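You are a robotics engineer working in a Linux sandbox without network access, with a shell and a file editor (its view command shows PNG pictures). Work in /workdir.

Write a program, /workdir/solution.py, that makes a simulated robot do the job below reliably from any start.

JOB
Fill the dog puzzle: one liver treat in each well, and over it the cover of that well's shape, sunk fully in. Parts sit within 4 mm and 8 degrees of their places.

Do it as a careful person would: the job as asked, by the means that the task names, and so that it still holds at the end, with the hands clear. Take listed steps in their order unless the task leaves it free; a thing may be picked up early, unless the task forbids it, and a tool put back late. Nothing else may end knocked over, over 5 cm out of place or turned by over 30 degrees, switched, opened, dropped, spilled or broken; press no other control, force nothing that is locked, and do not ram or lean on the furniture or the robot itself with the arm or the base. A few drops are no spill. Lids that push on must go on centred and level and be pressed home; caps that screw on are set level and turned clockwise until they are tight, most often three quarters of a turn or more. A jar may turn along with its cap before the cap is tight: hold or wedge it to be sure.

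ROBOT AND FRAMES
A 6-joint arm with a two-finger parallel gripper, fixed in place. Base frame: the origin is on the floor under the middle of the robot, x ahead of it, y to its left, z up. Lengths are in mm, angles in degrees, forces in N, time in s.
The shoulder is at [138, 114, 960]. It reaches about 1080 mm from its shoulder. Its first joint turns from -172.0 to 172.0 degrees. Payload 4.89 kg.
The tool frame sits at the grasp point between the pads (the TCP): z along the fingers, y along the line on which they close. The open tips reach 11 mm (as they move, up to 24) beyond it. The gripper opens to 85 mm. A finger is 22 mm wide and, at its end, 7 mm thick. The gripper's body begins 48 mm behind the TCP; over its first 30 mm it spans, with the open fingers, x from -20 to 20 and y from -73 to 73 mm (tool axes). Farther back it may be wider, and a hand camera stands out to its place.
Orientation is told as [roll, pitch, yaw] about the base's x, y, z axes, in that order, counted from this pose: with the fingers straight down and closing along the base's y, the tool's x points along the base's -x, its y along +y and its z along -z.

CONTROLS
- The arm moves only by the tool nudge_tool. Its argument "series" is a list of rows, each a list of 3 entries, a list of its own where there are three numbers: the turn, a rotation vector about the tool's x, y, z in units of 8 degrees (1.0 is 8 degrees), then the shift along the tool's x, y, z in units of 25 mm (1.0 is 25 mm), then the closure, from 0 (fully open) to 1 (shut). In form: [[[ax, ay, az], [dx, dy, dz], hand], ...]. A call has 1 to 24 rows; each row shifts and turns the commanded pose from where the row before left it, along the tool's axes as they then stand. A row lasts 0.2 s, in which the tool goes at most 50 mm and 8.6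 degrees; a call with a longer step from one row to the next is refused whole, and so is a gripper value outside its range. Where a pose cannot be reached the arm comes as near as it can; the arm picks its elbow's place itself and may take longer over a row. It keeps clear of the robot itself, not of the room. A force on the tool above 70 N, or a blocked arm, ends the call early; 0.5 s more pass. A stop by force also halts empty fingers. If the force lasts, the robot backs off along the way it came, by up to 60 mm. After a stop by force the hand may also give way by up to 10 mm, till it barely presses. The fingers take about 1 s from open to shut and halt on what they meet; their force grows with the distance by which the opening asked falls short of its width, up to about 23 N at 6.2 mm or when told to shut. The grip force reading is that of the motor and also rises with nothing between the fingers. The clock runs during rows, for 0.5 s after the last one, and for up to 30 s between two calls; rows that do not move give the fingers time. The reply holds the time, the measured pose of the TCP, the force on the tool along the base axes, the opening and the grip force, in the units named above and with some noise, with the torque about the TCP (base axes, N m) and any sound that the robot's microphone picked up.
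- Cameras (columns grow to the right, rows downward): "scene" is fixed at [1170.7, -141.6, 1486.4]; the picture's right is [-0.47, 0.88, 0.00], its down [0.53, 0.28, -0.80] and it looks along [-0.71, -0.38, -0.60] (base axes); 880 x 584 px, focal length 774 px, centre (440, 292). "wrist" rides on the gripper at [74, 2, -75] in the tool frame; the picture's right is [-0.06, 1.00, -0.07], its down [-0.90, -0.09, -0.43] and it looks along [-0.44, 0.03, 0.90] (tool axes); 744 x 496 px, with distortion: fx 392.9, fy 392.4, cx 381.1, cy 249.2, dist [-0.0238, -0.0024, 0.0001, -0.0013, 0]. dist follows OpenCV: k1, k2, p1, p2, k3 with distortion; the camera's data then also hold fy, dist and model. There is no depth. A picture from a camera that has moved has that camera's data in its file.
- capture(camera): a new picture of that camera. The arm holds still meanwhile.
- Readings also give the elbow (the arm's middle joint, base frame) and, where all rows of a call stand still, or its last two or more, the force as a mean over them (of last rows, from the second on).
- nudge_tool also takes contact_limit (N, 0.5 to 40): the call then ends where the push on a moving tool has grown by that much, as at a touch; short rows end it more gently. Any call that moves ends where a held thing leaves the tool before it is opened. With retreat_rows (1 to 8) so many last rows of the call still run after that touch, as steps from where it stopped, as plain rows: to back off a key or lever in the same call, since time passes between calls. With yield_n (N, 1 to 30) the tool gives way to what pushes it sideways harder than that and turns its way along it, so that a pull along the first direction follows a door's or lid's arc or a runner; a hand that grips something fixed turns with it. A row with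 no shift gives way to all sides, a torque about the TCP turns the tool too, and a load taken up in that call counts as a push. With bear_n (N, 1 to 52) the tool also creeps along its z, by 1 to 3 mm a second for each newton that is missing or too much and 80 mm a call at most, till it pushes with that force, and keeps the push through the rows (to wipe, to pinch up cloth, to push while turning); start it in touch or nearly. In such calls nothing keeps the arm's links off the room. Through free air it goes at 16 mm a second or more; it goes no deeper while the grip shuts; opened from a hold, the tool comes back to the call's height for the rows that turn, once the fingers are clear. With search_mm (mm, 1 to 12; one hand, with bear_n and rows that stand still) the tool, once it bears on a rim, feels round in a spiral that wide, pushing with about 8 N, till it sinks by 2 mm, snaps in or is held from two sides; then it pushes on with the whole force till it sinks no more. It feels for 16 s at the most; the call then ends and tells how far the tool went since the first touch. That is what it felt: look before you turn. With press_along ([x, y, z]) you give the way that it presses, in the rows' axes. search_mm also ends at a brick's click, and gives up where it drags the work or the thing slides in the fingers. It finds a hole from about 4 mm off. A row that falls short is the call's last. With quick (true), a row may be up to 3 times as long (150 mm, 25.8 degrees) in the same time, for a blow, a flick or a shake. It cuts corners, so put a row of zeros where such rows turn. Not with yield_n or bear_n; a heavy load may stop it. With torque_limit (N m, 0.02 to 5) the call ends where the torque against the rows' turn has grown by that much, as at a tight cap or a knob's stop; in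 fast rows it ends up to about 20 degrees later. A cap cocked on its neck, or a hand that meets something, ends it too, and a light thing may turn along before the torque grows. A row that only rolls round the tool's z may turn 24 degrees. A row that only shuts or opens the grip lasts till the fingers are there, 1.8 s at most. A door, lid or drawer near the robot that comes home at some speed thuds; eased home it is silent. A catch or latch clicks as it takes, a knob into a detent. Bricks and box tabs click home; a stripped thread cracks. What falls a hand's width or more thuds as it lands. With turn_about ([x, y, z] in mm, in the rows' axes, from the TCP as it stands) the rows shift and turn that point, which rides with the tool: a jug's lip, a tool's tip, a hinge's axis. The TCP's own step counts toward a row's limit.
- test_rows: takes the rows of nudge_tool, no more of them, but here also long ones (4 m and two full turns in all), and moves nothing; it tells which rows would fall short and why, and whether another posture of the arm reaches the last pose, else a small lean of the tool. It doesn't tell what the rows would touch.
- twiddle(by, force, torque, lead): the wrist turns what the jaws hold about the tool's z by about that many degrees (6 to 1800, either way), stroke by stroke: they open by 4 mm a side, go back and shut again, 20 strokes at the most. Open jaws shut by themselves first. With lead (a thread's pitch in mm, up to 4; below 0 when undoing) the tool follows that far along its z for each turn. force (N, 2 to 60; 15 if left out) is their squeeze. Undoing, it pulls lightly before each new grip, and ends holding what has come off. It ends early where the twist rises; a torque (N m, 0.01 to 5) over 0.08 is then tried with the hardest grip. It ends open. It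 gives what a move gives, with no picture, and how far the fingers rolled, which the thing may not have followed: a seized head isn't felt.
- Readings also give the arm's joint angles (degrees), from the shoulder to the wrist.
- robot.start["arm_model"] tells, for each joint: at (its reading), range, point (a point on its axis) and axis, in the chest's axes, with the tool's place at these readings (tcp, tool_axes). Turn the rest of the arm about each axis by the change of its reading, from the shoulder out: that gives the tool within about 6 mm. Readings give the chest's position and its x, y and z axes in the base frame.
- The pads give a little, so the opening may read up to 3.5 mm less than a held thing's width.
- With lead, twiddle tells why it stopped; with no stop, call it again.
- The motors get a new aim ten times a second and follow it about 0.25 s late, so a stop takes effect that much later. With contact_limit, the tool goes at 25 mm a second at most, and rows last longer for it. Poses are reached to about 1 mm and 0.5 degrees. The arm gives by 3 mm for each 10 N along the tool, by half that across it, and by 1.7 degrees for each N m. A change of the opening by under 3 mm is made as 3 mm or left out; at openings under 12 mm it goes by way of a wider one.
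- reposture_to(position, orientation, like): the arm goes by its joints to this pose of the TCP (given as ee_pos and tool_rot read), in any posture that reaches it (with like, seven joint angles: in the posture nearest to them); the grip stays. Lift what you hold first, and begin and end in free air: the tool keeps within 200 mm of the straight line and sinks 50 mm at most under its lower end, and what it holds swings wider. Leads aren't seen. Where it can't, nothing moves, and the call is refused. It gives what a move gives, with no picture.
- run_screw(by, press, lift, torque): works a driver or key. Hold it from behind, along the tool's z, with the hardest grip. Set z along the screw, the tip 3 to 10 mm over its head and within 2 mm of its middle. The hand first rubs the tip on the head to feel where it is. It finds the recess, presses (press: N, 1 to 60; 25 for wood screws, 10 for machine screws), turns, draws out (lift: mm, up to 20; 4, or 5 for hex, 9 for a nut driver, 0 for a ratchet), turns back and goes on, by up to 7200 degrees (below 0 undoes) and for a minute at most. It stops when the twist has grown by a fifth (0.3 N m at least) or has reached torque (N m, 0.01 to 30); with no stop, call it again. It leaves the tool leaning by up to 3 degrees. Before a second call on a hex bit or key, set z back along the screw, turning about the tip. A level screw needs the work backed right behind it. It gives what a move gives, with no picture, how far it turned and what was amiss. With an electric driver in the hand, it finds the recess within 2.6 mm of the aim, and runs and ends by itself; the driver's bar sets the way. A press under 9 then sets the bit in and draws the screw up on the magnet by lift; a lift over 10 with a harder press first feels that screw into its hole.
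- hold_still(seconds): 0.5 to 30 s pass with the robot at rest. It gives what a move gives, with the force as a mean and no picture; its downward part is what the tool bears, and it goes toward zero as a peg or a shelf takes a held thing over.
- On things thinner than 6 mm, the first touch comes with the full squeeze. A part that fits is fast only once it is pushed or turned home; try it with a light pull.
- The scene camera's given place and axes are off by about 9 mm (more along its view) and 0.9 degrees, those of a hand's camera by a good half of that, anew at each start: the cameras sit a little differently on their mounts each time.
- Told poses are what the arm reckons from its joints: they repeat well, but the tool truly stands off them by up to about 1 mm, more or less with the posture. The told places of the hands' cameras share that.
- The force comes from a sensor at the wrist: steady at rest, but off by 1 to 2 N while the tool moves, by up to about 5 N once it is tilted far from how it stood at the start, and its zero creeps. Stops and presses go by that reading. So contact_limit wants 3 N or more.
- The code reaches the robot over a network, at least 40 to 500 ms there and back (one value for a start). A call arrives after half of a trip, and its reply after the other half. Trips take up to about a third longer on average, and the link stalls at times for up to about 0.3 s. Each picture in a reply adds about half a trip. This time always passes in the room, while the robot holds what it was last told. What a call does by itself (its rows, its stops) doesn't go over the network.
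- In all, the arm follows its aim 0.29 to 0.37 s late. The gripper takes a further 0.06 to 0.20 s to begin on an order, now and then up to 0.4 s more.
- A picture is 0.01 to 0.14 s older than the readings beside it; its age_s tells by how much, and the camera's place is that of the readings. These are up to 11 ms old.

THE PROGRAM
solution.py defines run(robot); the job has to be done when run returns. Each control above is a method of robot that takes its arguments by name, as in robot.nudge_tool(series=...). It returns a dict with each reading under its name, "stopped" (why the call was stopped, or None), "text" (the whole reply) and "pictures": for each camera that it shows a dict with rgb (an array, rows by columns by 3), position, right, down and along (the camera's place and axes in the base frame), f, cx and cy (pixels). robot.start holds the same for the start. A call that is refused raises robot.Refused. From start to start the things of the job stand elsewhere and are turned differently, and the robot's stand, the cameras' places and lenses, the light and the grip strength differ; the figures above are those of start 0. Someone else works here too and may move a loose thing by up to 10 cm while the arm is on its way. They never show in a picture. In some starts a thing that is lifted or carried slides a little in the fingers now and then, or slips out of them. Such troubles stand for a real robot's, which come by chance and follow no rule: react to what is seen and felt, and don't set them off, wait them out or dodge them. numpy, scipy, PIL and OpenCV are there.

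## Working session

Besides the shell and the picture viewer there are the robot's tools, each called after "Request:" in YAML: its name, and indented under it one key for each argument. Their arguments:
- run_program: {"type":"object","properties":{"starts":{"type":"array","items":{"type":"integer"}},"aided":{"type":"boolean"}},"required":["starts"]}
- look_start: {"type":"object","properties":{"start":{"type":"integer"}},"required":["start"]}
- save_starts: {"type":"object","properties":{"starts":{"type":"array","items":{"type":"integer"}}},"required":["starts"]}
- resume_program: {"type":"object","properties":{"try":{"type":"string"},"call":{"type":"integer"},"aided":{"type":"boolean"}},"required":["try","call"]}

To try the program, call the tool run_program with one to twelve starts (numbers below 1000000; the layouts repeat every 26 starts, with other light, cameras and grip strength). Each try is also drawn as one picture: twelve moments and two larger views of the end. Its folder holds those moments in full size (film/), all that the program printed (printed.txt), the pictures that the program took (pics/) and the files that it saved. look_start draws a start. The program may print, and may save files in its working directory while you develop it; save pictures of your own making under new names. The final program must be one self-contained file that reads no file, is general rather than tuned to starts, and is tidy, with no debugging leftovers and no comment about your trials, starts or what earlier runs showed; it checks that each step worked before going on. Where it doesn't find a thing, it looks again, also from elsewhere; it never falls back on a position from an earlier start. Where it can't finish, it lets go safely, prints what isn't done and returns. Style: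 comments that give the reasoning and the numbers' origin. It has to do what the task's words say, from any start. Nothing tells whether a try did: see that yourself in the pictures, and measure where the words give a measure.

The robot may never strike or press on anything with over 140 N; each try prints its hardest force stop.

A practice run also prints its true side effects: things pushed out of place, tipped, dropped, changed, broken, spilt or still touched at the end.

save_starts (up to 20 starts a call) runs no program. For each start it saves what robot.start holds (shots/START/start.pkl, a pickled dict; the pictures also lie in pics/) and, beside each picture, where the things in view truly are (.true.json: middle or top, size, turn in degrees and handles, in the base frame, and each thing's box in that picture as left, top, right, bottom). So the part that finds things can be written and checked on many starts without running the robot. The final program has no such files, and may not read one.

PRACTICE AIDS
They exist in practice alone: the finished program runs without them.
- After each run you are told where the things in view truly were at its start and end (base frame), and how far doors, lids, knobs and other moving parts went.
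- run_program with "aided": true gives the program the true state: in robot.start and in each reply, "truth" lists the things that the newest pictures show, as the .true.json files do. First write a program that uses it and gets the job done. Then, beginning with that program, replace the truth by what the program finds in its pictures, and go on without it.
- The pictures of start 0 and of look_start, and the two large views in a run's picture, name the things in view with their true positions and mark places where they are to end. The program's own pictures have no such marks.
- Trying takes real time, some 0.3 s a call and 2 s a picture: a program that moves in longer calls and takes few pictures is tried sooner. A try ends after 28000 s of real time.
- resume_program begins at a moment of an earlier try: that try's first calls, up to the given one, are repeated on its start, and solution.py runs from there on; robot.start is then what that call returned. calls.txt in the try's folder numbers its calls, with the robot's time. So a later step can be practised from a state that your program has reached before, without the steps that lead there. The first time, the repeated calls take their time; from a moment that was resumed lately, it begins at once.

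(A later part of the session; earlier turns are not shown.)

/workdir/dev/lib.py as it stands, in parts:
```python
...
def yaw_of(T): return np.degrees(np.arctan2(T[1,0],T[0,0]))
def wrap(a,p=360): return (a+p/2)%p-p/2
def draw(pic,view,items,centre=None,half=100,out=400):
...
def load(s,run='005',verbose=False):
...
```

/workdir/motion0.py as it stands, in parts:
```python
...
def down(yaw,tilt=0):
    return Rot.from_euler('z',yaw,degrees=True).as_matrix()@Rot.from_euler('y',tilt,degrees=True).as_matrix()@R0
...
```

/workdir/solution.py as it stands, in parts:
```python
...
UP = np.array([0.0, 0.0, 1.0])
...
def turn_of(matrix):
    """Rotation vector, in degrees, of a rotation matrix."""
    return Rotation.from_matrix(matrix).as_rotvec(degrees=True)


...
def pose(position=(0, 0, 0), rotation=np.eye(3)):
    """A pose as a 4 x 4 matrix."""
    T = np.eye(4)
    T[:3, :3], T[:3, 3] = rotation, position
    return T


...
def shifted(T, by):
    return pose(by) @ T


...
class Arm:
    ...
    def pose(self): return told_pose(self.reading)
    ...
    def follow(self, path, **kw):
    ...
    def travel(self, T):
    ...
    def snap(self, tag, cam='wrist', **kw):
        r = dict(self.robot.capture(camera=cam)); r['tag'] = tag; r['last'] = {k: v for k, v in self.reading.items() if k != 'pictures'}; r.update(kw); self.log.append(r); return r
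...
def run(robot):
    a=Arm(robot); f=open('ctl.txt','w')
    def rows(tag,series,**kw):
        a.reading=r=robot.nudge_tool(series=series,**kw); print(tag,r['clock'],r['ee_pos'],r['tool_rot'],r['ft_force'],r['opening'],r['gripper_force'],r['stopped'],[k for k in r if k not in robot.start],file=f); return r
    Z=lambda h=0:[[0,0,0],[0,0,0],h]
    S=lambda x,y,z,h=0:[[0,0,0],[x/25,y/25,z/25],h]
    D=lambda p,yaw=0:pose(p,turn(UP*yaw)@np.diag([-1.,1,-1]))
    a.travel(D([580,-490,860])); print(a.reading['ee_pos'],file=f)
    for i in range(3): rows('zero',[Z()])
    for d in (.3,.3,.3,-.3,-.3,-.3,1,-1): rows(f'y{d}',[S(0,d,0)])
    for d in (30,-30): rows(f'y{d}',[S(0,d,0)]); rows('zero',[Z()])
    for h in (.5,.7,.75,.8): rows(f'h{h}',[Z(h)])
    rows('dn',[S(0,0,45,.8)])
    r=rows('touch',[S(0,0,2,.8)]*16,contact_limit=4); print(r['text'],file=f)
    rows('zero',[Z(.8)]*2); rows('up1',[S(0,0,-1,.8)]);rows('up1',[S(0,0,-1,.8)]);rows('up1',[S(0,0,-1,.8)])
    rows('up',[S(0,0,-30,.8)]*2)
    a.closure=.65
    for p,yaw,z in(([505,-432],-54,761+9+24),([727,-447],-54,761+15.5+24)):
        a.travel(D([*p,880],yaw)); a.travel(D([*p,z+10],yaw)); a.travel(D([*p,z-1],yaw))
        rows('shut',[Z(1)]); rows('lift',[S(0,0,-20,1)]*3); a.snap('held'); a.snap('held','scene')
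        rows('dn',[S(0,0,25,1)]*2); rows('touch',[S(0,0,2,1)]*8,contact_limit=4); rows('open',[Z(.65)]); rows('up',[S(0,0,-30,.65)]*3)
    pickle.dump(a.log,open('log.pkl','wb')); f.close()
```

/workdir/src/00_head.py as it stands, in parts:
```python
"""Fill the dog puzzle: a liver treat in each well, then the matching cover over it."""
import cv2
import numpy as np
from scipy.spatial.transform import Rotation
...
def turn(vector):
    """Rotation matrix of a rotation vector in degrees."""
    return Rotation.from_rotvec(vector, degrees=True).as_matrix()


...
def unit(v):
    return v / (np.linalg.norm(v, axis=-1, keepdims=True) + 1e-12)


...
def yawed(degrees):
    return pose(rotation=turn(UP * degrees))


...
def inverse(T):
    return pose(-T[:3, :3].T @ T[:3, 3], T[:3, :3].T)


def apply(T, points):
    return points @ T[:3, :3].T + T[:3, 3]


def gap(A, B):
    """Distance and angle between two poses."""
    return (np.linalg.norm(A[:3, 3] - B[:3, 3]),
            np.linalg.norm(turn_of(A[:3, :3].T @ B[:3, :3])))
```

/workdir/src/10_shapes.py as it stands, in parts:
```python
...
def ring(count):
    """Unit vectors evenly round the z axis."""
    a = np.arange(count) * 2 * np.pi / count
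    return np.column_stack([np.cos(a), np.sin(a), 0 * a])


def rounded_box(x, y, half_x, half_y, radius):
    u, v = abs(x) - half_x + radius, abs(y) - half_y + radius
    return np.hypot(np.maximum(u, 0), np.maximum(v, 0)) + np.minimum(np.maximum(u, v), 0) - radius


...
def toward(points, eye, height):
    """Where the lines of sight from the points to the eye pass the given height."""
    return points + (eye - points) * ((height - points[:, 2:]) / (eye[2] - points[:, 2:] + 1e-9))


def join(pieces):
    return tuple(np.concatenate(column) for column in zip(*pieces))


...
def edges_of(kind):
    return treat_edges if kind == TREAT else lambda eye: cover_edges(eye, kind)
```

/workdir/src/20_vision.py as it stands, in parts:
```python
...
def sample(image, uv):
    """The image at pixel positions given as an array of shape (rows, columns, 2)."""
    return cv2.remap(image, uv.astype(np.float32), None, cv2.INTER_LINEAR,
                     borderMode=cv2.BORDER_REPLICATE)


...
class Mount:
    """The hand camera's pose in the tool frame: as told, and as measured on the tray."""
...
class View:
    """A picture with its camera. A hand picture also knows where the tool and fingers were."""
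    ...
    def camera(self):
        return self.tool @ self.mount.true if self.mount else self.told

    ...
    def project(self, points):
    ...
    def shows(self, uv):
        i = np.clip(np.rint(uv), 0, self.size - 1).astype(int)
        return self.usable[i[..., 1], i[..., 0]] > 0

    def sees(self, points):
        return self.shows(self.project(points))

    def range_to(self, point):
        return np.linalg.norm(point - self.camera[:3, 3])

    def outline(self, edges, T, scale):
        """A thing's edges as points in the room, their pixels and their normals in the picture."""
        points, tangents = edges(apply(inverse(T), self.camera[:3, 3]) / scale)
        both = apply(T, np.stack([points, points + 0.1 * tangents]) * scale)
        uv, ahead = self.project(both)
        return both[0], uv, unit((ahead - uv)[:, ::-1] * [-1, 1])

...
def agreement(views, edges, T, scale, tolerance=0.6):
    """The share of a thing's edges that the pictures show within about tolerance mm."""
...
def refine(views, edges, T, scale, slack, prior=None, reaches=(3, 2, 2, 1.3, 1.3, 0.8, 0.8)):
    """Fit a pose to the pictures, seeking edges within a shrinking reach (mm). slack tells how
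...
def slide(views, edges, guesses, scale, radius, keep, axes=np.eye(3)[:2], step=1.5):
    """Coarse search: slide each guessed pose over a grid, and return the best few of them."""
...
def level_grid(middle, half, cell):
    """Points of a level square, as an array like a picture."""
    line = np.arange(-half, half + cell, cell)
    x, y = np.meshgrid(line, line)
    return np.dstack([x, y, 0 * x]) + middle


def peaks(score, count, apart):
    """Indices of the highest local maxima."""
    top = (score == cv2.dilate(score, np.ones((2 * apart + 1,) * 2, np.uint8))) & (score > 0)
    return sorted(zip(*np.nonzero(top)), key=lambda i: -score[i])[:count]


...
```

View /workdir/pics/a.png

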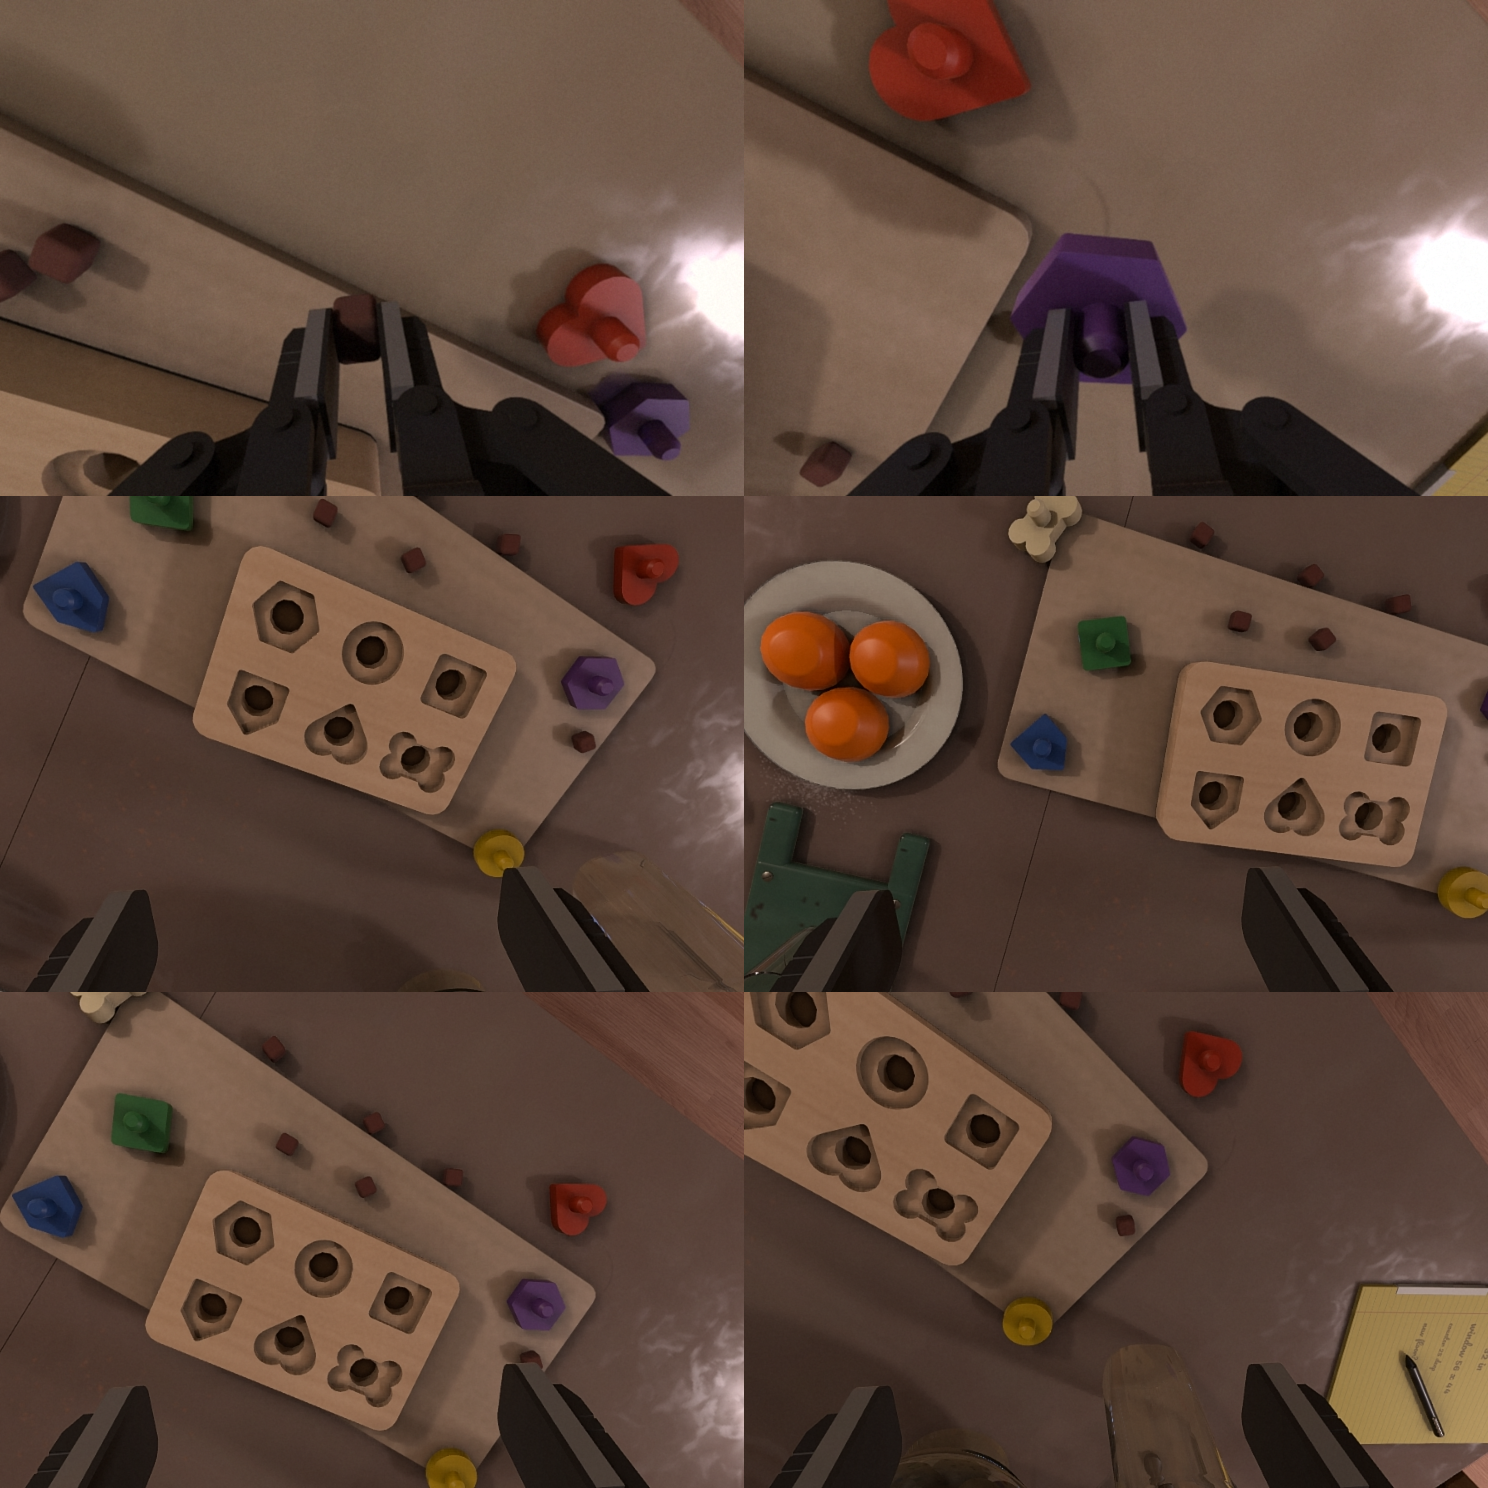

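```bash
cd /workdir && python3 - <<'E'
s=open('solution.py').read()
s=s[:s.index("    a.travel(D([580,-490,860]))")]
s+='''    a.travel(D([580,-490,880])); rows('zero',[Z()])
    for i in range(8): rows('y.5',[S(0,.5,0)])
    for i in range(6): rows('x.5',[S(.5,0,0)])
    for i in range(5): rows('rz.2',[[[0,0,.2/8],[0,0,0],0]])
    rng=np.random.default_rng(0)
    def err(T): return np.r_[a.pose[:3,3]-T[:3,3],turn_of(a.pose[:3,:3]@T[:3,:3].T)].round(1).tolist()
    for k in range(10):
        T=D([rng.uniform(400,600),rng.uniform(-660,-520),900],rng.uniform(-120,60))
        a.travel(shifted(T,UP*40)); e0=err(shifted(T,UP*40))
        a.follow([shifted(T,UP*z) for z in (30,15,5,1,0)]); e1=err(T)
        a.follow([shifted(T,-UP*z) for z in (2,4,6)],contact_limit=4); e2=err(shifted(T,-UP*6))
        T=shifted(T,np.r_[rng.uniform(-1,1,2),0])
        a.follow([shifted(T,-UP*z) for z in (8,10,12)],contact_limit=4); e3=err(shifted(T,-UP*12))
        print('E',e0,e1,e2,e3,file=f)
    a.travel(D([620,-490,880],-60)); a.snap('h','scene'); a.closure=.65; a.travel(D([620,-490,880],30)); a.snap('h','scene'); a.travel(D([620,-490,880],-150)); a.snap('h','scene')
    pickle.dump(a.log,open('log.pkl','wb')); f.close()
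'''
s=s.replace(",[k for k in r if k not in robot.start],file=f",",file=f")
open('solution.py','w').write(s)
E
```

```text
(no output)
```

Request:
run_program:
  starts: [0]
  aided: true

```text
start 0: the program ran to its end; ended at 123 s after 67 calls; force stops 0; side effects: none; picture: runs/007_start0/film.png
truly, at the start (base frame, mm): dog puzzle middle [459.0, -620.0, 791.0], turned -176.0 degrees; liver treat middle [733.0, -516.0, 770.0], turned 49.0 degrees; liver treat middle [402.0, -485.0, 782.0], turned -93.0 degrees; liver treat middle [659.0, -642.0, 782.0], turned -118.0 degrees; liver treat middle [506.0, -432.0, 770.0], turned -144.0 degrees; liver treat middle [210.0, -562.0, 770.0], turned -70.0 degrees; liver treat middle [381.0, -510.0, 782.0], turned -36.0 degrees; bone cover middle [279.0, -395.0, 777.0], turned 47.0 degrees; heart cover middle [643.0, -405.0, 777.0], turned 94.0 degrees; house cover middle [462.0, -753.0, 777.0], turned -176.0 degrees; square cover middle [695.0, -730.0, 785.0], turned 96.0 degrees; round cover middle [247.0, -631.0, 790.0], turned -27.0 degrees; hexagon cover middle [727.0, -447.0, 777.0], turned 24.0 degrees
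truly, at the end (base frame, mm): dog puzzle middle [459.0, -620.0, 791.0], turned -176.0 degrees; liver treat middle [733.0, -516.0, 770.0], turned 49.0 degrees; liver treat middle [402.0, -485.0, 782.0], turned -93.0 degrees; liver treat middle [659.0, -642.0, 782.0], turned -118.0 degrees; liver treat middle [506.0, -432.0, 770.0], turned -144.0 degrees; liver treat middle [210.0, -562.0, 770.0], turned -70.0 degrees; liver treat middle [381.0, -510.0, 782.0], turned -36.0 degrees; bone cover middle [279.0, -395.0, 777.0], turned 47.0 degrees; heart cover middle [643.0, -405.0, 777.0], turned 94.0 degrees; house cover middle [462.0, -753.0, 777.0], turned -176.0 degrees; square cover middle [695.0, -730.0, 785.0], turned 96.0 degrees; round cover middle [247.0, -631.0, 790.0], turned -27.0 degrees; hexagon cover middle [727.0, -447.0, 777.0], turned 24.0 degrees; treat board middle [467.0, -585.0, 767.0], turned 180.0 degrees; glass water bottle middle [853.0, -706.0, 925.0], turned -106.0 degrees; wire bail middle [853.0, -706.0, 1082.0], turned to 0.0 degrees (shut 0.0, open 115.0)
truly, parts that move: wire bail turns from 0 (shut) to 115 (open) degrees: 0 at the start, 0 to 0 on the way, 0 at the end
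```

```bash
cd /workdir && cut -c1-170 runs/007_start0/ctl.txt | sed 's/\] \[[^]]*\] 85.*/]/' ; cd dev; python3 - <<'E'
from lib import *
L=pickle.load(open('/workdir/runs/007_start0/log.pkl','rb'))
ims=[cv2.resize(np.clip(255*(l['pictures']['scene']['rgb'][0:400,330:660]/255.)**.6,0,255).astype(np.uint8),None,fx=1.4,fy=1.4) for l in L]
cv2.imwrite('/workdir/pics/a.png',np.hstack(ims)[...,::-1])
E
```

```text
zero 4.1 [580.7, -490.1, 879.7] [0.0, 0.0, -0.1]
y.5 5.2 [580.4, -489.3, 879.9] [0.0, -0.1, -0.1]
y.5 6.5 [580.3, -489.2, 879.9] [0.0, 0.0, -0.1]
y.5 7.7 [580.3, -489.2, 879.9] [0.0, 0.0, -0.1]
y.5 8.9 [580.7, -487.9, 879.9] [0.0, 0.0, -0.1]
y.5 10.1 [580.7, -487.9, 879.9] [0.0, 0.0, -0.1]
y.5 11.3 [580.3, -487.0, 879.8] [0.0, -0.1, -0.1]
y.5 12.5 [580.3, -486.9, 879.7] [0.0, 0.0, -0.1]
y.5 13.7 [580.8, -485.8, 879.7] [0.0, 0.0, -0.1]
x.5 14.9 [579.9, -486.1, 879.9] [0.0, -0.1, -0.1]
x.5 16.1 [579.9, -486.1, 879.9] [0.0, 0.0, -0.1]
x.5 17.2 [579.0, -486.6, 879.8] [0.0, -0.1, -0.1]
x.5 18.5 [578.4, -485.5, 879.7] [0.0, -0.1, -0.1]
x.5 19.7 [577.6, -486.0, 879.8] [0.0, -0.1, -0.1]
x.5 20.9 [577.7, -486.0, 879.8] [0.0, 0.0, -0.1]
rz.2 22.1 [577.7, -486.0, 879.8] [0.0, 0.0, -0.1]
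rz.2 23.4 [577.7, -486.0, 879.8] [0.0, 0.0, -0.1]
rz.2 24.5 [577.7, -486.0, 879.8] [0.0, -0.1, -0.6]
rz.2 25.8 [577.7, -486.0, 879.8] [0.0, -0.1, -0.6]
rz.2 27.0 [577.7, -486.0, 879.8] [0.0, -0.1, -1.1]
E [-0.2, -0.5, 0.4, 0.1, -0.1, 0.2] [0.0, 0.2, 0.0, -0.2, 0.4, -0.2] [0.4, 0.2, -0.3, 0.1, -0.3, 0.3] [-0.0, 0.1, 0.5, 0.1, -0.3, -0.2]
E [0.0, -0.3, -0.4, -0.3, 0.3, -0.0] [0.2, 0.4, -0.7, 0.0, -0.2, -0.2] [-0.3, 0.1, 0.3, -0.2, 0.3, 0.3] [0.2, -0.4, -0.1, 0.1, -0.2, -0.2]
E [0.2, -0.2, -0.2, 0.0, 0.1, 0.2] [0.0, 0.5, 0.3, -0.0, 0.2, 0.2] [-0.2, 0.5, -0.1, 0.3, -0.2, -0.3] [0.1, -0.6, 0.3, -0.0, 0.2, 0.2]
E [-0.8, 0.4, -1.4, -0.2, -0.4, 0.0] [0.8, -0.2, 0.6, -0.1, 0.2, 0.1] [-0.5, -0.0, 0.0, 0.3, -0.0, -0.4] [0.1, 0.2, 0.2, -0.1, -0.3, 0.1]
E [-0.2, -0.2, -0.8, 0.3, 0.2, -0.1] [0.5, -0.6, 0.0, -0.3, -0.0, 0.3] [0.0, 0.4, 0.3, 0.1, 0.3, -0.2] [-0.3, 0.1, 0.0, -0.1, -0.4, -0.2]
E [0.4, 0.3, -0.5, 0.0, 0.2, 0.4] [0.3, -0.3, 0.9, 0.1, 0.2, -0.3] [-0.6, -0.0, -0.1, 0.0, -0.4, 0.1] [-0.0, 0.4, -0.5, -0.3, 0.1, 0.2]
E [0.0, -0.3, -0.3, -0.1, 0.1, -0.4] [-0.6, -0.2, 0.3, -0.1, 0.0, 0.2] [0.4, 0.3, 0.0, 0.5, -0.1, -0.2] [0.4, -0.1, 0.4, -0.3, 0.1, 0.3]
E [-0.6, -0.0, -0.8, 0.3, -0.2, -0.1] [0.2, -0.1, 0.4, -0.3, 0.2, -0.2] [-0.0, 0.1, 0.1, 0.3, -0.0, 0.2] [-0.1, -0.0, -0.1, -0.2, -0.3, 0.2]
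E [-0.0, 0.3, -0.4, -0.1, 0.2, -0.4] [0.1, -0.2, 0.2, -0.1, 0.2, 0.2] [0.4, -0.6, -0.4, 0.2, -0.2, 0.2] [0.1, 1.0, 0.5, 0.1, -0.2, -0.3]
E [-0.3, -0.4, -0.8, -0.1, 0.4, 0.0] [0.4, -0.1, 0.5, 0.1, -0.2, -0.1] [0.4, 0.3, -0.7, 0.1, -0.2, -0.1] [-0.3, -0.1, 0.4, -0.2, 0.3, -0.1]
```

View /workdir/pics/a.png

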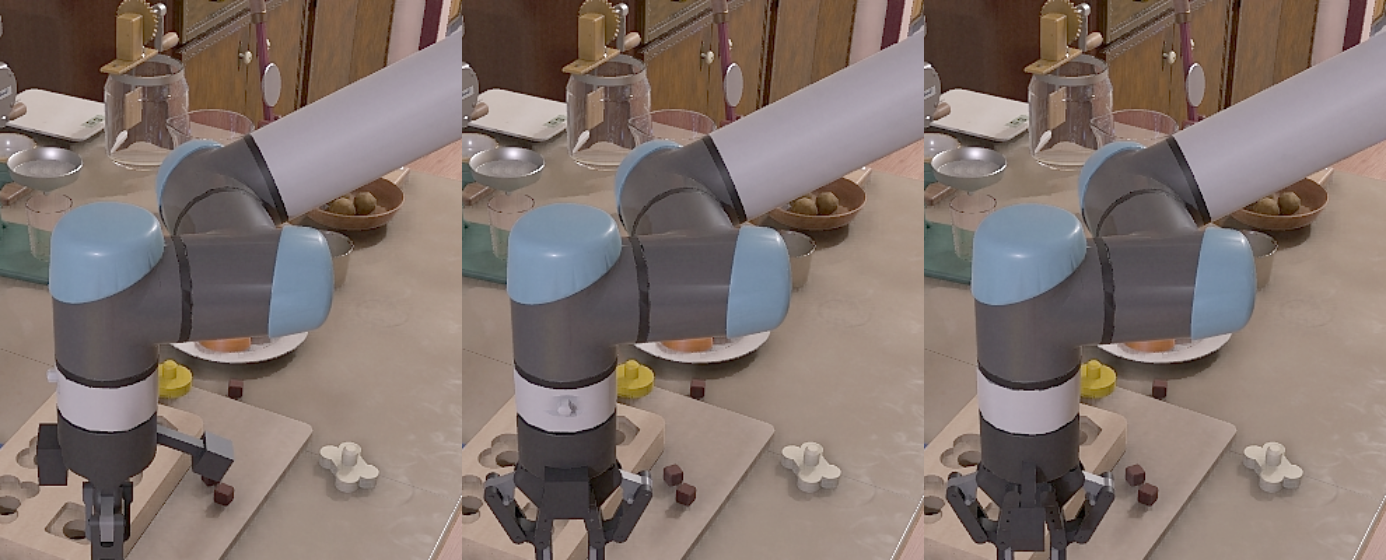

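```bash
cd /workdir
cd dev && cat > t_col.py <<'E'
from lib import *
R={}
for s in range(1,13):
    told,true,P,sc,out=pickle.load(open(f'fit{s}.pkl','rb')); m=Mount(told); m.true=true
    L=[l for l in pickle.load(open(f'/workdir/runs/005_start{s}/log.pkl','rb')) if 'wrist' in l['pictures'] and l['tag'] in 'os']
    for l in L:
        v=View(l['pictures']['wrist'],m)
        def col(p):
            ok=v.sees(p)
            return np.median(sample(v.colour,v.project(p[ok])[None])[0],0) if ok.mean()>.5 else None
        tr=col(apply(P,sc*(TRAY.points-8*TRAY.normals)))
        if tr is None: continue
        R.setdefault('tray',[]).append(np.r_[tr,tr-np.median(v.colour.reshape(-1,3),0),0,0,0])
        for kind,T,pics in out:
            c=col(apply(T,sc*((ring(12)*14+12*UP) if kind!=TREAT else ring(12)*4+12*UP))); b=col(apply(T,sc*ring(24)*(20 if kind==TREAT else 42)))
            if c is not None and b is not None: R.setdefault(kind,[]).append(np.r_[c,c-tr,c-b])
for k,r in R.items():
    r=np.array(r); print(k,len(r)); print(np.percentile(r,[0,50,100],axis=0))
E
python3 t_col.py
```

```text
tray 48
[[ 4.68  0.15  0.27  0.13 -0.07 -0.01  0.    0.    0.  ]
 [ 4.86  0.32  0.45  0.3   0.03  0.12  0.    0.    0.  ]
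 [ 5.07  0.47  0.57  0.43  0.2   0.29  0.    0.    0.  ]]
treat 202
[[ 3.98  0.43  0.26 -0.77  0.07 -0.14 -0.64  0.16 -0.07]
 [ 4.21  0.58  0.43 -0.66  0.28 -0.01 -0.35  0.3   0.1 ]
 [ 4.43  0.79  0.6  -0.48  0.49  0.16 -0.12  0.48  0.33]]
heart 31
[[ 4.08  0.58  0.15 -0.76  0.34 -0.23 -0.6   0.47 -0.14]
 [ 4.29  1.2   0.47 -0.55  0.88 -0.02 -0.21  0.9   0.15]
 [ 4.71  1.73  0.7  -0.2   1.31  0.35  0.04  1.34  0.48]]
house 37
[[ 4.07 -0.72 -0.55 -0.72 -0.95 -1.03 -0.53 -0.91 -0.92]
 [ 4.26 -0.39 -0.42 -0.59 -0.72 -0.83 -0.31 -0.7  -0.75]
 [ 4.54 -0.25 -0.31 -0.48 -0.58 -0.75 -0.13 -0.56 -0.64]]
round 34
[[ 4.32  0.17  0.78 -0.51 -0.05  0.39 -0.27 -0.05  0.47]
 [ 4.59  0.39  1.08 -0.27  0.07  0.61 -0.01  0.1   0.74]
 [ 4.85  0.54  1.33 -0.05  0.17  0.96  0.34  0.23  1.04]]
hexagon 38
[[ 4.26  0.19 -0.37 -0.62 -0.07 -0.8  -0.44 -0.01 -0.65]
 [ 4.41  0.46 -0.23 -0.44  0.15 -0.67 -0.14  0.19 -0.51]
 [ 4.66  0.69 -0.13 -0.18  0.29 -0.48  0.07  0.37 -0.38]]
square 29
[[ 3.85 -0.74  0.17 -0.93 -1.03 -0.33 -0.6  -0.93 -0.13]
 [ 4.17 -0.53  0.26 -0.7  -0.85 -0.15 -0.36 -0.81 -0.03]
 [ 4.42 -0.34  0.39 -0.33 -0.63 -0.06 -0.16 -0.65  0.05]]
bone 17
[[ 4.82  0.05  0.2   0.01 -0.21 -0.25  0.18 -0.15 -0.2 ]
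 [ 4.95  0.21  0.32  0.09 -0.12 -0.17  0.36 -0.09 -0.07]
 [ 5.14  0.33  0.36  0.17 -0.07  0.    0.59 -0.02  0.08]]
```

```bash
cd /workdir && cat > src/30_bench.py <<'E'


# ----------------------------------------------------------------------------------------------
# The bench: what is known to lie where, and how much room that leaves.
# ----------------------------------------------------------------------------------------------
COMPASS = ring(36)
TALL = 380.0        # above the table, what bottles and jars come up to


def slab(outline_distance, z, bottom, top):
    """Signed distance from a flat shape that reaches from bottom to top."""
    d, h = outline_distance, np.maximum(bottom - z, z - top)
    return np.hypot(np.maximum(d, 0), np.maximum(h, 0)) + np.minimum(np.maximum(d, h), 0)


class Part:
    """A treat or a cover, with how well the pictures bear out its pose (0 to 1)."""

    def __init__(self, kind, T, scale, match=1.0):
        self.kind, self.pose, self.scale, self.match = kind, T, scale, match

    @property
    def middle(self):
        return apply(self.pose, CUBE / 2 * self.scale * UP)

    @property
    def skin(self):
        """Points on its surface."""
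        if self.kind == TREAT:
            points = (np.mgrid[-1:2, -1:2, 0:3].reshape(3, -1).T) * CUBE / 2
        else:
            rim = (RIM[self.kind].points - PLAY * RIM[self.kind].normals)[::3]
            points = np.vstack([rim, rim + PLATE * UP, KNOB_RADIUS * ring(8) + KNOB_TOP * UP])
        return apply(self.pose, points * self.scale)

    def distance(self, points):
        p = apply(inverse(self.pose), points) / self.scale
        x, y, z = np.moveaxis(p, -1, 0)
        if self.kind == TREAT:
            return self.scale * slab(rounded_box(x, y, CUBE / 2, CUBE / 2, CUBE_ROUNDING), z, 0, CUBE)
        return self.scale * np.minimum(slab(RIM[self.kind].distance(p) + PLAY, z, 0, PLATE),
                                       slab(np.hypot(x, y) - KNOB_RADIUS, z, 0, KNOB_TOP))


class Bench:
    def __init__(self, base):
        self.tray, self.scale = None, 1.0
        self.board = None               # pose and half sizes, once seen
        self.loose = []                 # parts that lie about
        self.filled, self.covered = set(), set()
        # Strange things, some of them glass, stand round the work and can't be mapped. So the
        # hand keeps to a convex yard round the robot's stand, the tray and the parts.
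        self.yard = COMPASS @ base + 400

    @property
    def board_top(self):
        return self.tray[2, 3] - TRAY_HEIGHT * self.scale

    @property
    def table(self):
        return self.board_top - BOARD

    @property
    def ceiling(self):
        """Above this height nothing is met, not even a cover that stands on the tray."""
        return self.tray[2, 3] + KNOB_TOP * self.scale + 8

    def on_tray(self, x, y, depth=0.0):
        return self.tray @ pose(np.array([x, y, -depth]) * self.scale)

    def seat(self, kind, well):
        """The part as it is to lie in that well."""
        return Part(kind, self.on_tray(*WELLS[well], PIT_FLOOR if kind == TREAT else RECESS),
                    self.scale)

    def tray_edges(self, eye):
        return tray_edges(eye, self.covered)

    def tray_distance(self, points):
        p = apply(inverse(self.tray), points) / self.scale
        z = p[..., 2]
        distance = slab(rounded_box(p[..., 0], p[..., 1], *TRAY_HALF, 16), z, -TRAY_HEIGHT, 0)
        for name, middle in WELLS.items():
            q = p[..., :2] - middle
            hollow = np.minimum(slab(RIM[name].distance(q), z, -RECESS, 1e3),
                                slab(PIT.distance(q), z, -PIT_FLOOR, 1e3))
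            distance = np.maximum(distance, -hollow)
        return distance * self.scale

    def off_board(self, points):
        """Signed distance from the board's outline."""
        T, half = self.board
        p = apply(inverse(T), points)
        return rounded_box(p[..., 0], p[..., 1], *half, 10)

    def fixed_distance(self, points):
        z = points[..., 2]
        board = slab(self.off_board(points), z, self.table, self.board_top) if self.board else np.inf
        return np.minimum(np.minimum(z - self.table, board), self.tray_distance(points))

    def distance(self, points):
        """Distance from the nearest thing on the bench."""
        parts = self.loose + [self.seat(name, name) for name in self.covered]
        return np.min([self.fixed_distance(points)] + [p.distance(points) for p in parts], axis=0)

    def claim(self, points, margin):
        self.yard = np.maximum(self.yard, (np.atleast_2d(points) @ COMPASS.T).max(0) + margin)

    def trespass(self, points, radii=0.0):
        """How far the points, or balls round them, stick out of the yard."""
        beyond = (points @ COMPASS.T - self.yard).max(-1)
        return max(0.0, (np.minimum(beyond, self.table + TALL - points[..., 2]) + radii).max())
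E
cat > src/40_find.py <<'E'


# ----------------------------------------------------------------------------------------------
# Finding the board and the loose parts.
# ----------------------------------------------------------------------------------------------
# How each part typically stands out from the wood and table round it, in View.colour's channels.
TINT = {"house": (-0.31, -0.70, -0.75), "heart": (-0.21, 0.90, 0.15), "bone": (0.30, -0.10, -0.08),
        "hexagon": (-0.14, 0.19, -0.51), "round": (0.0, 0.10, 0.74), "square": (-0.36, -0.81, -0.03),
        TREAT: (-0.35, 0.30, 0.10)}
FOUND = 0.42        # agreement from which a fit is believed


def likeness(contrast, kind):
    """0 to 1. Brightness counts half, because shadows and glare change it."""
    d, tint = contrast * [0.5, 1, 1], np.array(TINT[kind]) * [0.5, 1, 1]
    along = np.maximum(d @ unit(tint), 0)
    return (np.minimum(along / (0.6 * np.linalg.norm(tint)), 1)
            * (along / (np.linalg.norm(d, axis=-1) + 1e-6)) ** 4)


def blobs(view, bench):
    """(strength, kind, point) of patches that have a part's colour and size."""
    cell = 2.5
    grid = level_grid(bench.on_tray(0, 0, TRAY_HEIGHT)[:3, 3], 460, cell)
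    uv = view.project(grid)
    colour, shown = sample(view.colour, uv), view.shows(uv).astype(np.float32)
    # The background is the median over a hand's width; OpenCV wants 8 bits for that.
    packed = np.clip((colour - [4.4, 0.3, 0.3]) * 100 + 128, 0, 255).astype(np.uint8)
    contrast = (packed.astype(np.float32) - cv2.medianBlur(packed, 45)) / 100
    found = []
    for kind in TINT:
        like = (likeness(contrast, kind) * shown).astype(np.float32)
        width, count = (5.0, 14) if kind == TREAT else (15.0, 3)
        score = (cv2.GaussianBlur(like, (0, 0), width / cell)
                 - 1.2 * cv2.GaussianBlur(like, (0, 0), 2.2 * width / cell))
        found += [(score[i], kind, grid[i]) for i in peaks(score, count, 4) if score[i] > 0.1]
    return found


def tint_of(views, part):
    """How much the colour at a part's pose is that of such a part."""
    inner, outer = (4, 20) if part.kind == TREAT else (14, 42)
    own = apply(part.pose, (inner * ring(16) + 11 * UP) * part.scale)
    around = part.middle + outer * ring(24)
    contrasts = [view.colour_at(own) - view.colour_at(around) for view in views]
    return likeness(np.median(contrasts, axis=0), part.kind)


def stances(kind, eye, point, bench):
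    """The ways in which a part seen along that line of sight may rest, but for its turn."""
    def at(height, rotation=np.eye(3)):
        middle = toward(point[None], eye, height + CUBE / 2)[0]
        return pose(middle, rotation) @ pose(-CUBE / 2 * UP)

    top, scale = bench.tray[2, 3], bench.scale
    result = [at(bench.table), at(bench.board_top)]
    if kind != TREAT:       # across the board's edge
        result += [at(bench.board_top - 4, turn(19 * axis)) for axis in ring(8)]
    if bench.tray_distance(at(top)[:3, 3]) < 30:
        result += [at(top), at(top - RECESS * scale)]
        if kind == TREAT:
            result += [at(top - PIT_FLOOR * scale)]
    return result


def locate(kind, views, starts, scale, radius=9):
    """The best fit of such a part near any of the given poses, however it is turned."""
    edges = edges_of(kind)
    guesses = [T @ yawed(yaw) for T in starts for yaw in range(0, PERIOD[kind] - 5, 10)]
    slack = (5, 5, 0.5, 0.3, 0.3, 20) if kind == TREAT else (5, 5, 3, 10, 10, 20)
    fits = [refine(views, edges, T, scale, slack)
            for T in slide(views, edges, guesses, scale, radius, keep=6)]
    return max((Part(kind, T, scale, agreement(views, edges, T, scale)) for T in fits),
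               key=lambda part: part.match)


def find_parts(views, bench):
    """Every part that the pictures show, the covers first: their knobs look like treats."""
    leads = sorted(((strength, kind, point, view.camera[:3, 3]) for view in views
                    for strength, kind, point in blobs(view, bench)), key=lambda lead: -lead[0])
    parts = []
    for kind in TINT:
        tried = []
        for _, _, point, eye in (lead for lead in leads if lead[1] == kind):
            if len(tried) == (24 if kind == TREAT else 4):
                break
            if any(part.distance(toward(point[None], eye, part.middle[2])) < 2
                   for part in parts + tried):
                continue
            showing = sorted((view for view in views if view.sees(point + 10 * ring(4)).all()),
                             key=lambda view: view.range_to(point))[:4]
            if showing:
                part = locate(kind, showing, stances(kind, eye, point, bench), bench.scale)
                part.match *= min(1, tint_of(showing, part) / 0.3)
                tried.append(part)
        for part in sorted(tried, key=lambda part: -part.match)[:8 if kind == TREAT else 1]:
            if part.match > FOUND and all(other.distance(part.middle) > 4 for other in parts):
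                parts.append(part)
    return parts


def find_board(views, bench):
    """Pose and half sizes of the board: the rectangle of about 500 x 256 mm, turned by up to 30
    degrees against the tray, along which the flattened pictures show the most edges."""
    cell = 2.0
    patch = level_grid(np.zeros(3), 380, cell)
    frame = bench.on_tray(0, 0, TRAY_HEIGHT)
    field, count = 0, 1
    for view in views:
        uv = view.project(apply(frame, patch))
        colour, shown = sample(view.colour, uv), view.shows(uv)
        # Squared, a complex gradient is the same for a step up and a step down.
        slope = (cv2.Sobel(colour, -1, 1, 0) + 1j * cv2.Sobel(colour, -1, 0, 1)) / 8
        edge = (slope ** 2).sum(2)
        field, count = field + shown * edge / (abs(edge) + 6 * view.grain), count + shown
    field, best = field / count, (0.12, None)
    for yaw in np.arange(-30, 30.1, 0.5):
        spin = cv2.getRotationMatrix2D(((len(patch) - 1) / 2,) * 2, yaw, 1)
        across = cv2.warpAffine((field * np.exp(-2j * np.radians(yaw))).real, spin, field.shape)
        ends, sides = cv2.blur(np.maximum(across, 0), (1, 115)), cv2.blur(np.maximum(-across, 0), (231, 1))
        for a in range(117, 134):
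            b = round(a * 0.512)
            score = (ends[b:-b, 2 * a:] + ends[b:-b, :-2 * a]
                     + sides[2 * b:, a:-a] + sides[:-2 * b, a:-a]) / 4
            _, top, _, (column, row) = cv2.minMaxLoc(score)
            if top > best[0]:
                best = top, (frame @ yawed(yaw) @ pose(patch[row + b, column + a]),
                             cell * np.array([a, b]))
    return best[1]
E
python3 - <<'E'
p='/workdir/src/20_vision.py'; s=open(p).read()
s=s.replace('''    def range_to(self, point):''','''    def colour_at(self, points):
        """The median colour at those of the points that the picture shows."""
        uv = self.project(points)
        shown = self.shows(uv)
        return np.median(sample(self.colour, uv[None, shown | ~shown.any()])[0], axis=0)

    def range_to(self, point):''')
open(p,'w').write(s)
E
cd dev && cat > t_find.py <<'E'
from lib import *
import lib
from multiprocessing import Pool
lib.FOUND=0.2
def job(s):
    told,true,P,sc,out=pickle.load(open(f'fit{s}.pkl','rb')); m=Mount(told); m.true=true
    L=[l for l in pickle.load(open(f'/workdir/runs/005_start{s}/log.pkl','rb')) if 'wrist' in l['pictures'] and l['tag'] in 'os']
    V=[View(l['pictures']['wrist'],m) for l in L]
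    b=Bench(np.array([60,0,960.])); b.tray=P; b.scale=sc
    t0=time.time(); parts=find_parts(V,b); t1=time.time(); B=find_board(V,b); t2=time.time()
    tb=[t for t in json.load(open(f'/workdir/shots/{s}/pics/000_scene.true.json'))['things'] if t['name']=='treat board'][0]
    txt=f'{s} {t1-t0:.1f}s {t2-t1:.1f}s board {(B[0][:2,3]-tb["centre"][:2]).round()} {wrap(yaw_of(B[0])-tb["yaw"],180):.1f} {2*B[1]-tb["size"][:2]} |'
    used=set()
    for kind,T,_ in out:
        c=[p for p in parts if p.kind==kind and gap(p.pose,T)[0]<15]
        if not c: txt+=f' MISS {kind}'; continue
        p=c[0]; used.add(id(p)); e=gap(p.pose,T)[0]; y=wrap(yaw_of(p.pose)-yaw_of(T),PERIOD[kind])
        txt+=f' {kind[:2]}{p.match:.2f}'+(f'(d{e:.0f})' if e>2 else '')+(f'(y{y:.0f})' if abs(y)>8 else '')
    txt+=' FALSE '+' '.join(f'{p.kind[:2]}{p.match:.2f}' for p in parts if id(p) not in used)
    return txt
for r in Pool(2).imap(job,range(1,13)): print(r)
E
python3 t_find.py
```

```text
multiprocessing.pool.RemoteTraceback: 
"""
Traceback (most recent call last):
  File "/workdir/dev/t_find.py", line 11, in job
    tb=[t for t in json.load(open(f'/workdir/shots/{s}/pics/000_scene.true.json'))['things'] if t['name']=='treat board'][0]
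       ~~~~~~~~~~~~~~~~~~~~~~~~~~~~~~~~~~~~~~~~~~~~~~~~~~~~~~~~~~~~~~~~~~~~~~~~~~~~~~~~~~~~~~~~~~~~~~~~~~~~~~~~~~~~~~~~~~^^^
IndexError: list index out of range
"""

The above exception was the direct cause of the following exception:

Traceback (most recent call last):
  File "/workdir/dev/t_find.py", line 21, in <module>
    for r in Pool(2).imap(job,range(1,13)): print(r)
             ~~~~~~~~~~~~^^^^^^^^^^^^^^^^^
IndexError: list index out of range
```

```bash
cd /workdir/dev && python3 - <<'E'
import json,pickle
print([(t['name'],t['size']) for t in json.load(open(f'/workdir/shots/1/pics/000_scene.true.json'))['things'][13:]])
L=pickle.load(open(f'/workdir/runs/005_start1/log.pkl','rb'))
print([t for t in L[1]['truth'] if 'board' in t['name']])
E
sed -i "s/if t\['name'\]=='treat board'/if 'board' in t['name'] and t['size'][0]>450 and t['size'][2]<20/" t_find.py; python3 t_find.py
```

```text
[]
[{'name': 'treat board', 'centre': [647.0, -573.0, 767.0], 'size': [508.0, 266.0, 12.0], 'yaw': -176.0, 'tilt': 0, 'foot_top_z': [761.0, 773.0]}]multiprocessing.pool.RemoteTraceback: 
"""
Traceback (most recent call last):
  File "/workdir/dev/t_find.py", line 11, in job
    tb=[t for t in json.load(open(f'/workdir/shots/{s}/pics/000_scene.true.json'))['things'] if 'board' in t['name'] and t['size'][0]>450 and t['size'][2]<20][0]
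       ~~~~~~~~~~~~~~~~~~~~~~~~~~~~~~~~~~~~~~~~~~~~~~~~~~~~~~~~~~~~~~~~~~~~~~~~~~~~~~~~~~~~~~~~~~~~~~~~~~~~~~~~~~~~~~~~~~~~~~~~~~~~~~~~~~~~~~~~~~~~~~~~~~~~~~~^^^
IndexError: list index out of range
"""

The above exception was the direct cause of the following exception:

Traceback (most recent call last):
  File "/workdir/dev/t_find.py", line 21, in <module>
    for r in Pool(2).imap(job,range(1,13)): print(r)
             ~~~~~~~~~~~~^^^^^^^^^^^^^^^^^
IndexError: list index out of range
```

```bash
cd /workdir/dev && python3 - <<'E'
p='/workdir/src/40_find.py'; s=open(p).read()
s=s.replace('''        for a in range(117, 134):
            b = round(a * 0.512)
''','''        for a, b in product(range(117, 134, 2), range(59, 70)):
''')
open(p,'w').write(s)
p='/workdir/src/00_head.py'; s=open(p).read()
s=s.replace("import cv2\n","from itertools import product\n\nimport cv2\n"); open(p,'w').write(s)
p='t_find.py'; s=open(p).read()
s=s.replace("json.load(open(f'/workdir/shots/{s}/pics/000_scene.true.json'))['things']","L[0]['truth']"); open(p,'w').write(s)
E
python3 t_find.py
```

```text
1 5.5s 1.5s board [-1.  0.] -0.7 [ 0. -2.] | tr0.82 tr0.65 tr0.80 tr0.77 tr0.84 tr0.66 MISS bone he0.68 ho0.58(d2) sq0.72 ro0.64 he0.60 FALSE tr0.40 tr0.31
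2 5.8s 1.5s board [-1. -1.] 0.2 [-3. -1.] | tr0.85 tr0.85 tr0.87 tr0.87 tr0.83 tr0.85 bo0.73 he0.70 ho0.62 sq0.63 ro0.80 he0.68 FALSE tr0.32 tr0.30
3 5.8s 1.5s board [ 0. -0.] -0.4 [-3. -2.] | tr0.89 tr0.62 tr0.89 tr0.89 tr0.61 tr0.73 MISS bone he0.73 ho0.77 sq0.75 ro0.71 he0.71 FALSE tr0.32
4 6.4s 1.5s board [ 4. -1.] -0.6 [11. -2.] | tr0.80 tr0.83 tr0.82 tr0.80 tr0.63 tr0.85 MISS bone he0.65 ho0.62 sq0.64 ro0.64(d4) he0.65 FALSE tr0.30 tr0.30
5 8.3s 1.5s board [-1. -0.] 0.3 [-3.  0.] | tr0.70 tr0.77 tr0.82 tr0.83 tr0.73 tr0.80 MISS bone he0.67 ho0.54(d2) sq0.60 ro0.70 he0.72 FALSE bo0.31 tr0.39 tr0.37
6 9.0s 1.5s board [0. 1.] 0.2 [ 1. -2.] | tr0.68 tr0.68 tr0.57 tr0.57 tr0.45 tr0.57 MISS bone he0.58 ho0.64 sq0.55 ro0.76(d2) he0.51 FALSE tr0.41 tr0.36 tr0.26
7 4.9s 1.5s board [-2. -0.] 0.2 [-3. -3.] | tr0.90 tr0.82 tr0.87 tr0.80 tr0.83 tr0.83 MISS bone he0.69 ho0.70 sq0.69 ro0.73 he0.71 FALSE tr0.36 tr0.36
8 6.2s 1.5s board [ 0. -1.] -0.2 [-3.  0.] | tr0.71 tr0.64 tr0.74 tr0.54 tr0.64 tr0.68 bo0.66 he0.61 ho0.58 sq0.59 ro0.67 he0.61 FALSE tr0.31 tr0.28
9 6.3s 1.5s board [0. 1.] -0.7 [-3. -2.] | tr0.88 tr0.85 tr0.65 tr0.64 tr0.85 tr0.78 MISS bone he0.59 ho0.65 sq0.67 ro0.63 he0.62 FALSE tr0.33 tr0.32
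10 6.7s 1.5s board [-0.  1.] -0.2 [ 2. -2.] | tr0.79 tr0.86 tr0.82 tr0.85 tr0.70 tr0.78 bo0.69 he0.59(d3) ho0.61 sq0.66 ro0.65 he0.60 FALSE tr0.49 tr0.37
11 6.7s 1.5s board [-1. -1.] 0.1 [-3. -2.] | tr0.79 tr0.49 tr0.66 tr0.72 tr0.74 tr0.74 bo0.74(d8) he0.60 ho0.53(d2) sq0.59(d5) ro0.69 he0.57 FALSE tr0.38 tr0.31
12 7.5s 1.5s board [0. 2.] -0.3 [ 4. -1.] | tr0.68 tr0.65 tr0.72 tr0.73 tr0.65 tr0.54 bo0.58(d4) he0.52 ho0.51(d2) sq0.53 ro0.64(d3) he0.58 FALSE tr0.39 tr0.38
```

```bash
cd /workdir/dev && cat > t_bone.py <<'E'
from lib import *
ims=[]
for s in range(1,13):
    told,true,P,sc,out=pickle.load(open(f'fit{s}.pkl','rb')); m=Mount(told); m.true=true
    L=[l for l in pickle.load(open(f'/workdir/runs/005_start{s}/log.pkl','rb')) if 'wrist' in l['pictures'] and l['tag'] in 'os']
    V=[View(l['pictures']['wrist'],m) for l in L]
    b=Bench(np.array([60,0,960.])); b.tray=P; b.scale=sc
    p=Part('bone',out[6][1],sc); txt=''
    for v,l in zip(V,L):
        bl=[(round(float(a),2),int(np.linalg.norm((q-p.middle)[:2]))) for a,k,q in blobs(v,b) if k=='bone']
        txt+=f' | {int(v.sees(p.middle))} t{tint_of([v],p):.2f} {bl}'
    print(s,txt)
    i=np.argmin([np.linalg.norm(v.project(p.middle)-v.centre) for v in V]); ims.append(draw(L[i]['pictures']['wrist'],V[i],[],p.middle,80,240))
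cv2.imwrite('/workdir/pics/a.png',np.vstack([np.hstack(ims[:6]),np.hstack(ims[6:])]))
E
python3 t_bone.py
```

```text
1  | 0 t0.00 [(0.24, 486), (0.24, 576), (0.23, 471)] | 0 t0.79 [(0.28, 154), (0.28, 182), (0.27, 370)] | 0 t0.00 [(0.28, 202), (0.21, 485), (0.15, 415)] | 0 t0.01 [(0.24, 474), (0.23, 484), (0.21, 728)]
2  | 0 t0.00 [] | 1 t0.49 [(0.28, 296), (0.16, 4), (0.16, 293)] | 1 t0.44 [(0.1, 725)] | 0 t0.00 [(0.13, 765), (0.12, 687)]
3  | 0 t0.26 [(0.26, 659), (0.15, 605), (0.1, 504)] | 1 t0.32 [(0.27, 208), (0.25, 160), (0.24, 299)] | 0 t0.48 [(0.23, 682), (0.11, 506)] | 0 t0.00 [(0.12, 747), (0.1, 331)]
4  | 0 t0.00 [(0.27, 620), (0.18, 684), (0.16, 551)] | 1 t0.81 [(0.25, 281), (0.22, 324), (0.2, 191)] | 0 t0.00 [(0.18, 181), (0.14, 168), (0.13, 623)] | 0 t0.01 [(0.26, 802), (0.19, 699), (0.15, 750)]
5  | 0 t0.58 [(0.36, 224), (0.29, 136), (0.28, 604)] | 1 t0.84 [(0.29, 320), (0.28, 135), (0.28, 235)] | 1 t0.88 [(0.34, 219), (0.28, 150), (0.26, 135)] | 0 t0.00 [(0.26, 822), (0.15, 553), (0.15, 652)]
6  | 0 t0.07 [(0.28, 238), (0.21, 300), (0.21, 192)] | 1 t0.68 [(0.29, 238), (0.26, 230), (0.26, 341)] | 1 t0.69 [(0.33, 228), (0.28, 239), (0.26, 325)] | 0 t0.00 [(0.3, 709), (0.27, 715), (0.19, 662)]
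7  | 0 t0.00 [(0.28, 593), (0.13, 536), (0.11, 189)] | 1 t0.27 [(0.23, 220), (0.22, 356), (0.22, 285)] | 1 t0.75 [(0.23, 208), (0.12, 13), (0.11, 191)] | 0 t0.01 [(0.17, 700), (0.11, 573)]
8  | 0 t0.22 [(0.23, 600), (0.21, 553), (0.14, 109)] | 1 t0.99 [(0.29, 298), (0.29, 200), (0.27, 191)] | 1 t0.96 [(0.27, 10), (0.26, 148), (0.21, 582)] | 0 t0.00 [(0.2, 635), (0.19, 627), (0.17, 442)]
9  | 0 t0.00 [(0.26, 530), (0.22, 599), (0.15, 702)] | 1 t0.68 [(0.25, 390), (0.24, 413), (0.24, 315)] | 0 t0.67 [(0.19, 638), (0.16, 550), (0.15, 254)] | 0 t0.00 [(0.14, 770), (0.12, 602), (0.12, 826)]
10  | 0 t0.03 [(0.26, 155), (0.26, 218), (0.12, 583)] | 1 t0.96 [(0.31, 280), (0.26, 160), (0.26, 9)] | 1 t0.97 [(0.23, 16), (0.22, 150), (0.2, 126)] | 0 t0.01 [(0.23, 689), (0.23, 679), (0.16, 703)]
11  | 0 t0.00 [(0.26, 625), (0.21, 260), (0.18, 221)] | 1 t0.64 [(0.27, 398), (0.22, 276), (0.22, 9)] | 0 t0.90 [(0.12, 666), (0.11, 19)] | 0 t0.04 []
12  | 0 t0.06 [(0.28, 279), (0.19, 639), (0.15, 676)] | 1 t0.94 [(0.34, 3), (0.28, 200), (0.27, 325)] | 0 t0.82 [(0.28, 227), (0.2, 165), (0.14, 682)] | 0 t0.02 [(0.29, 828), (0.17, 904), (0.16, 682)]
```

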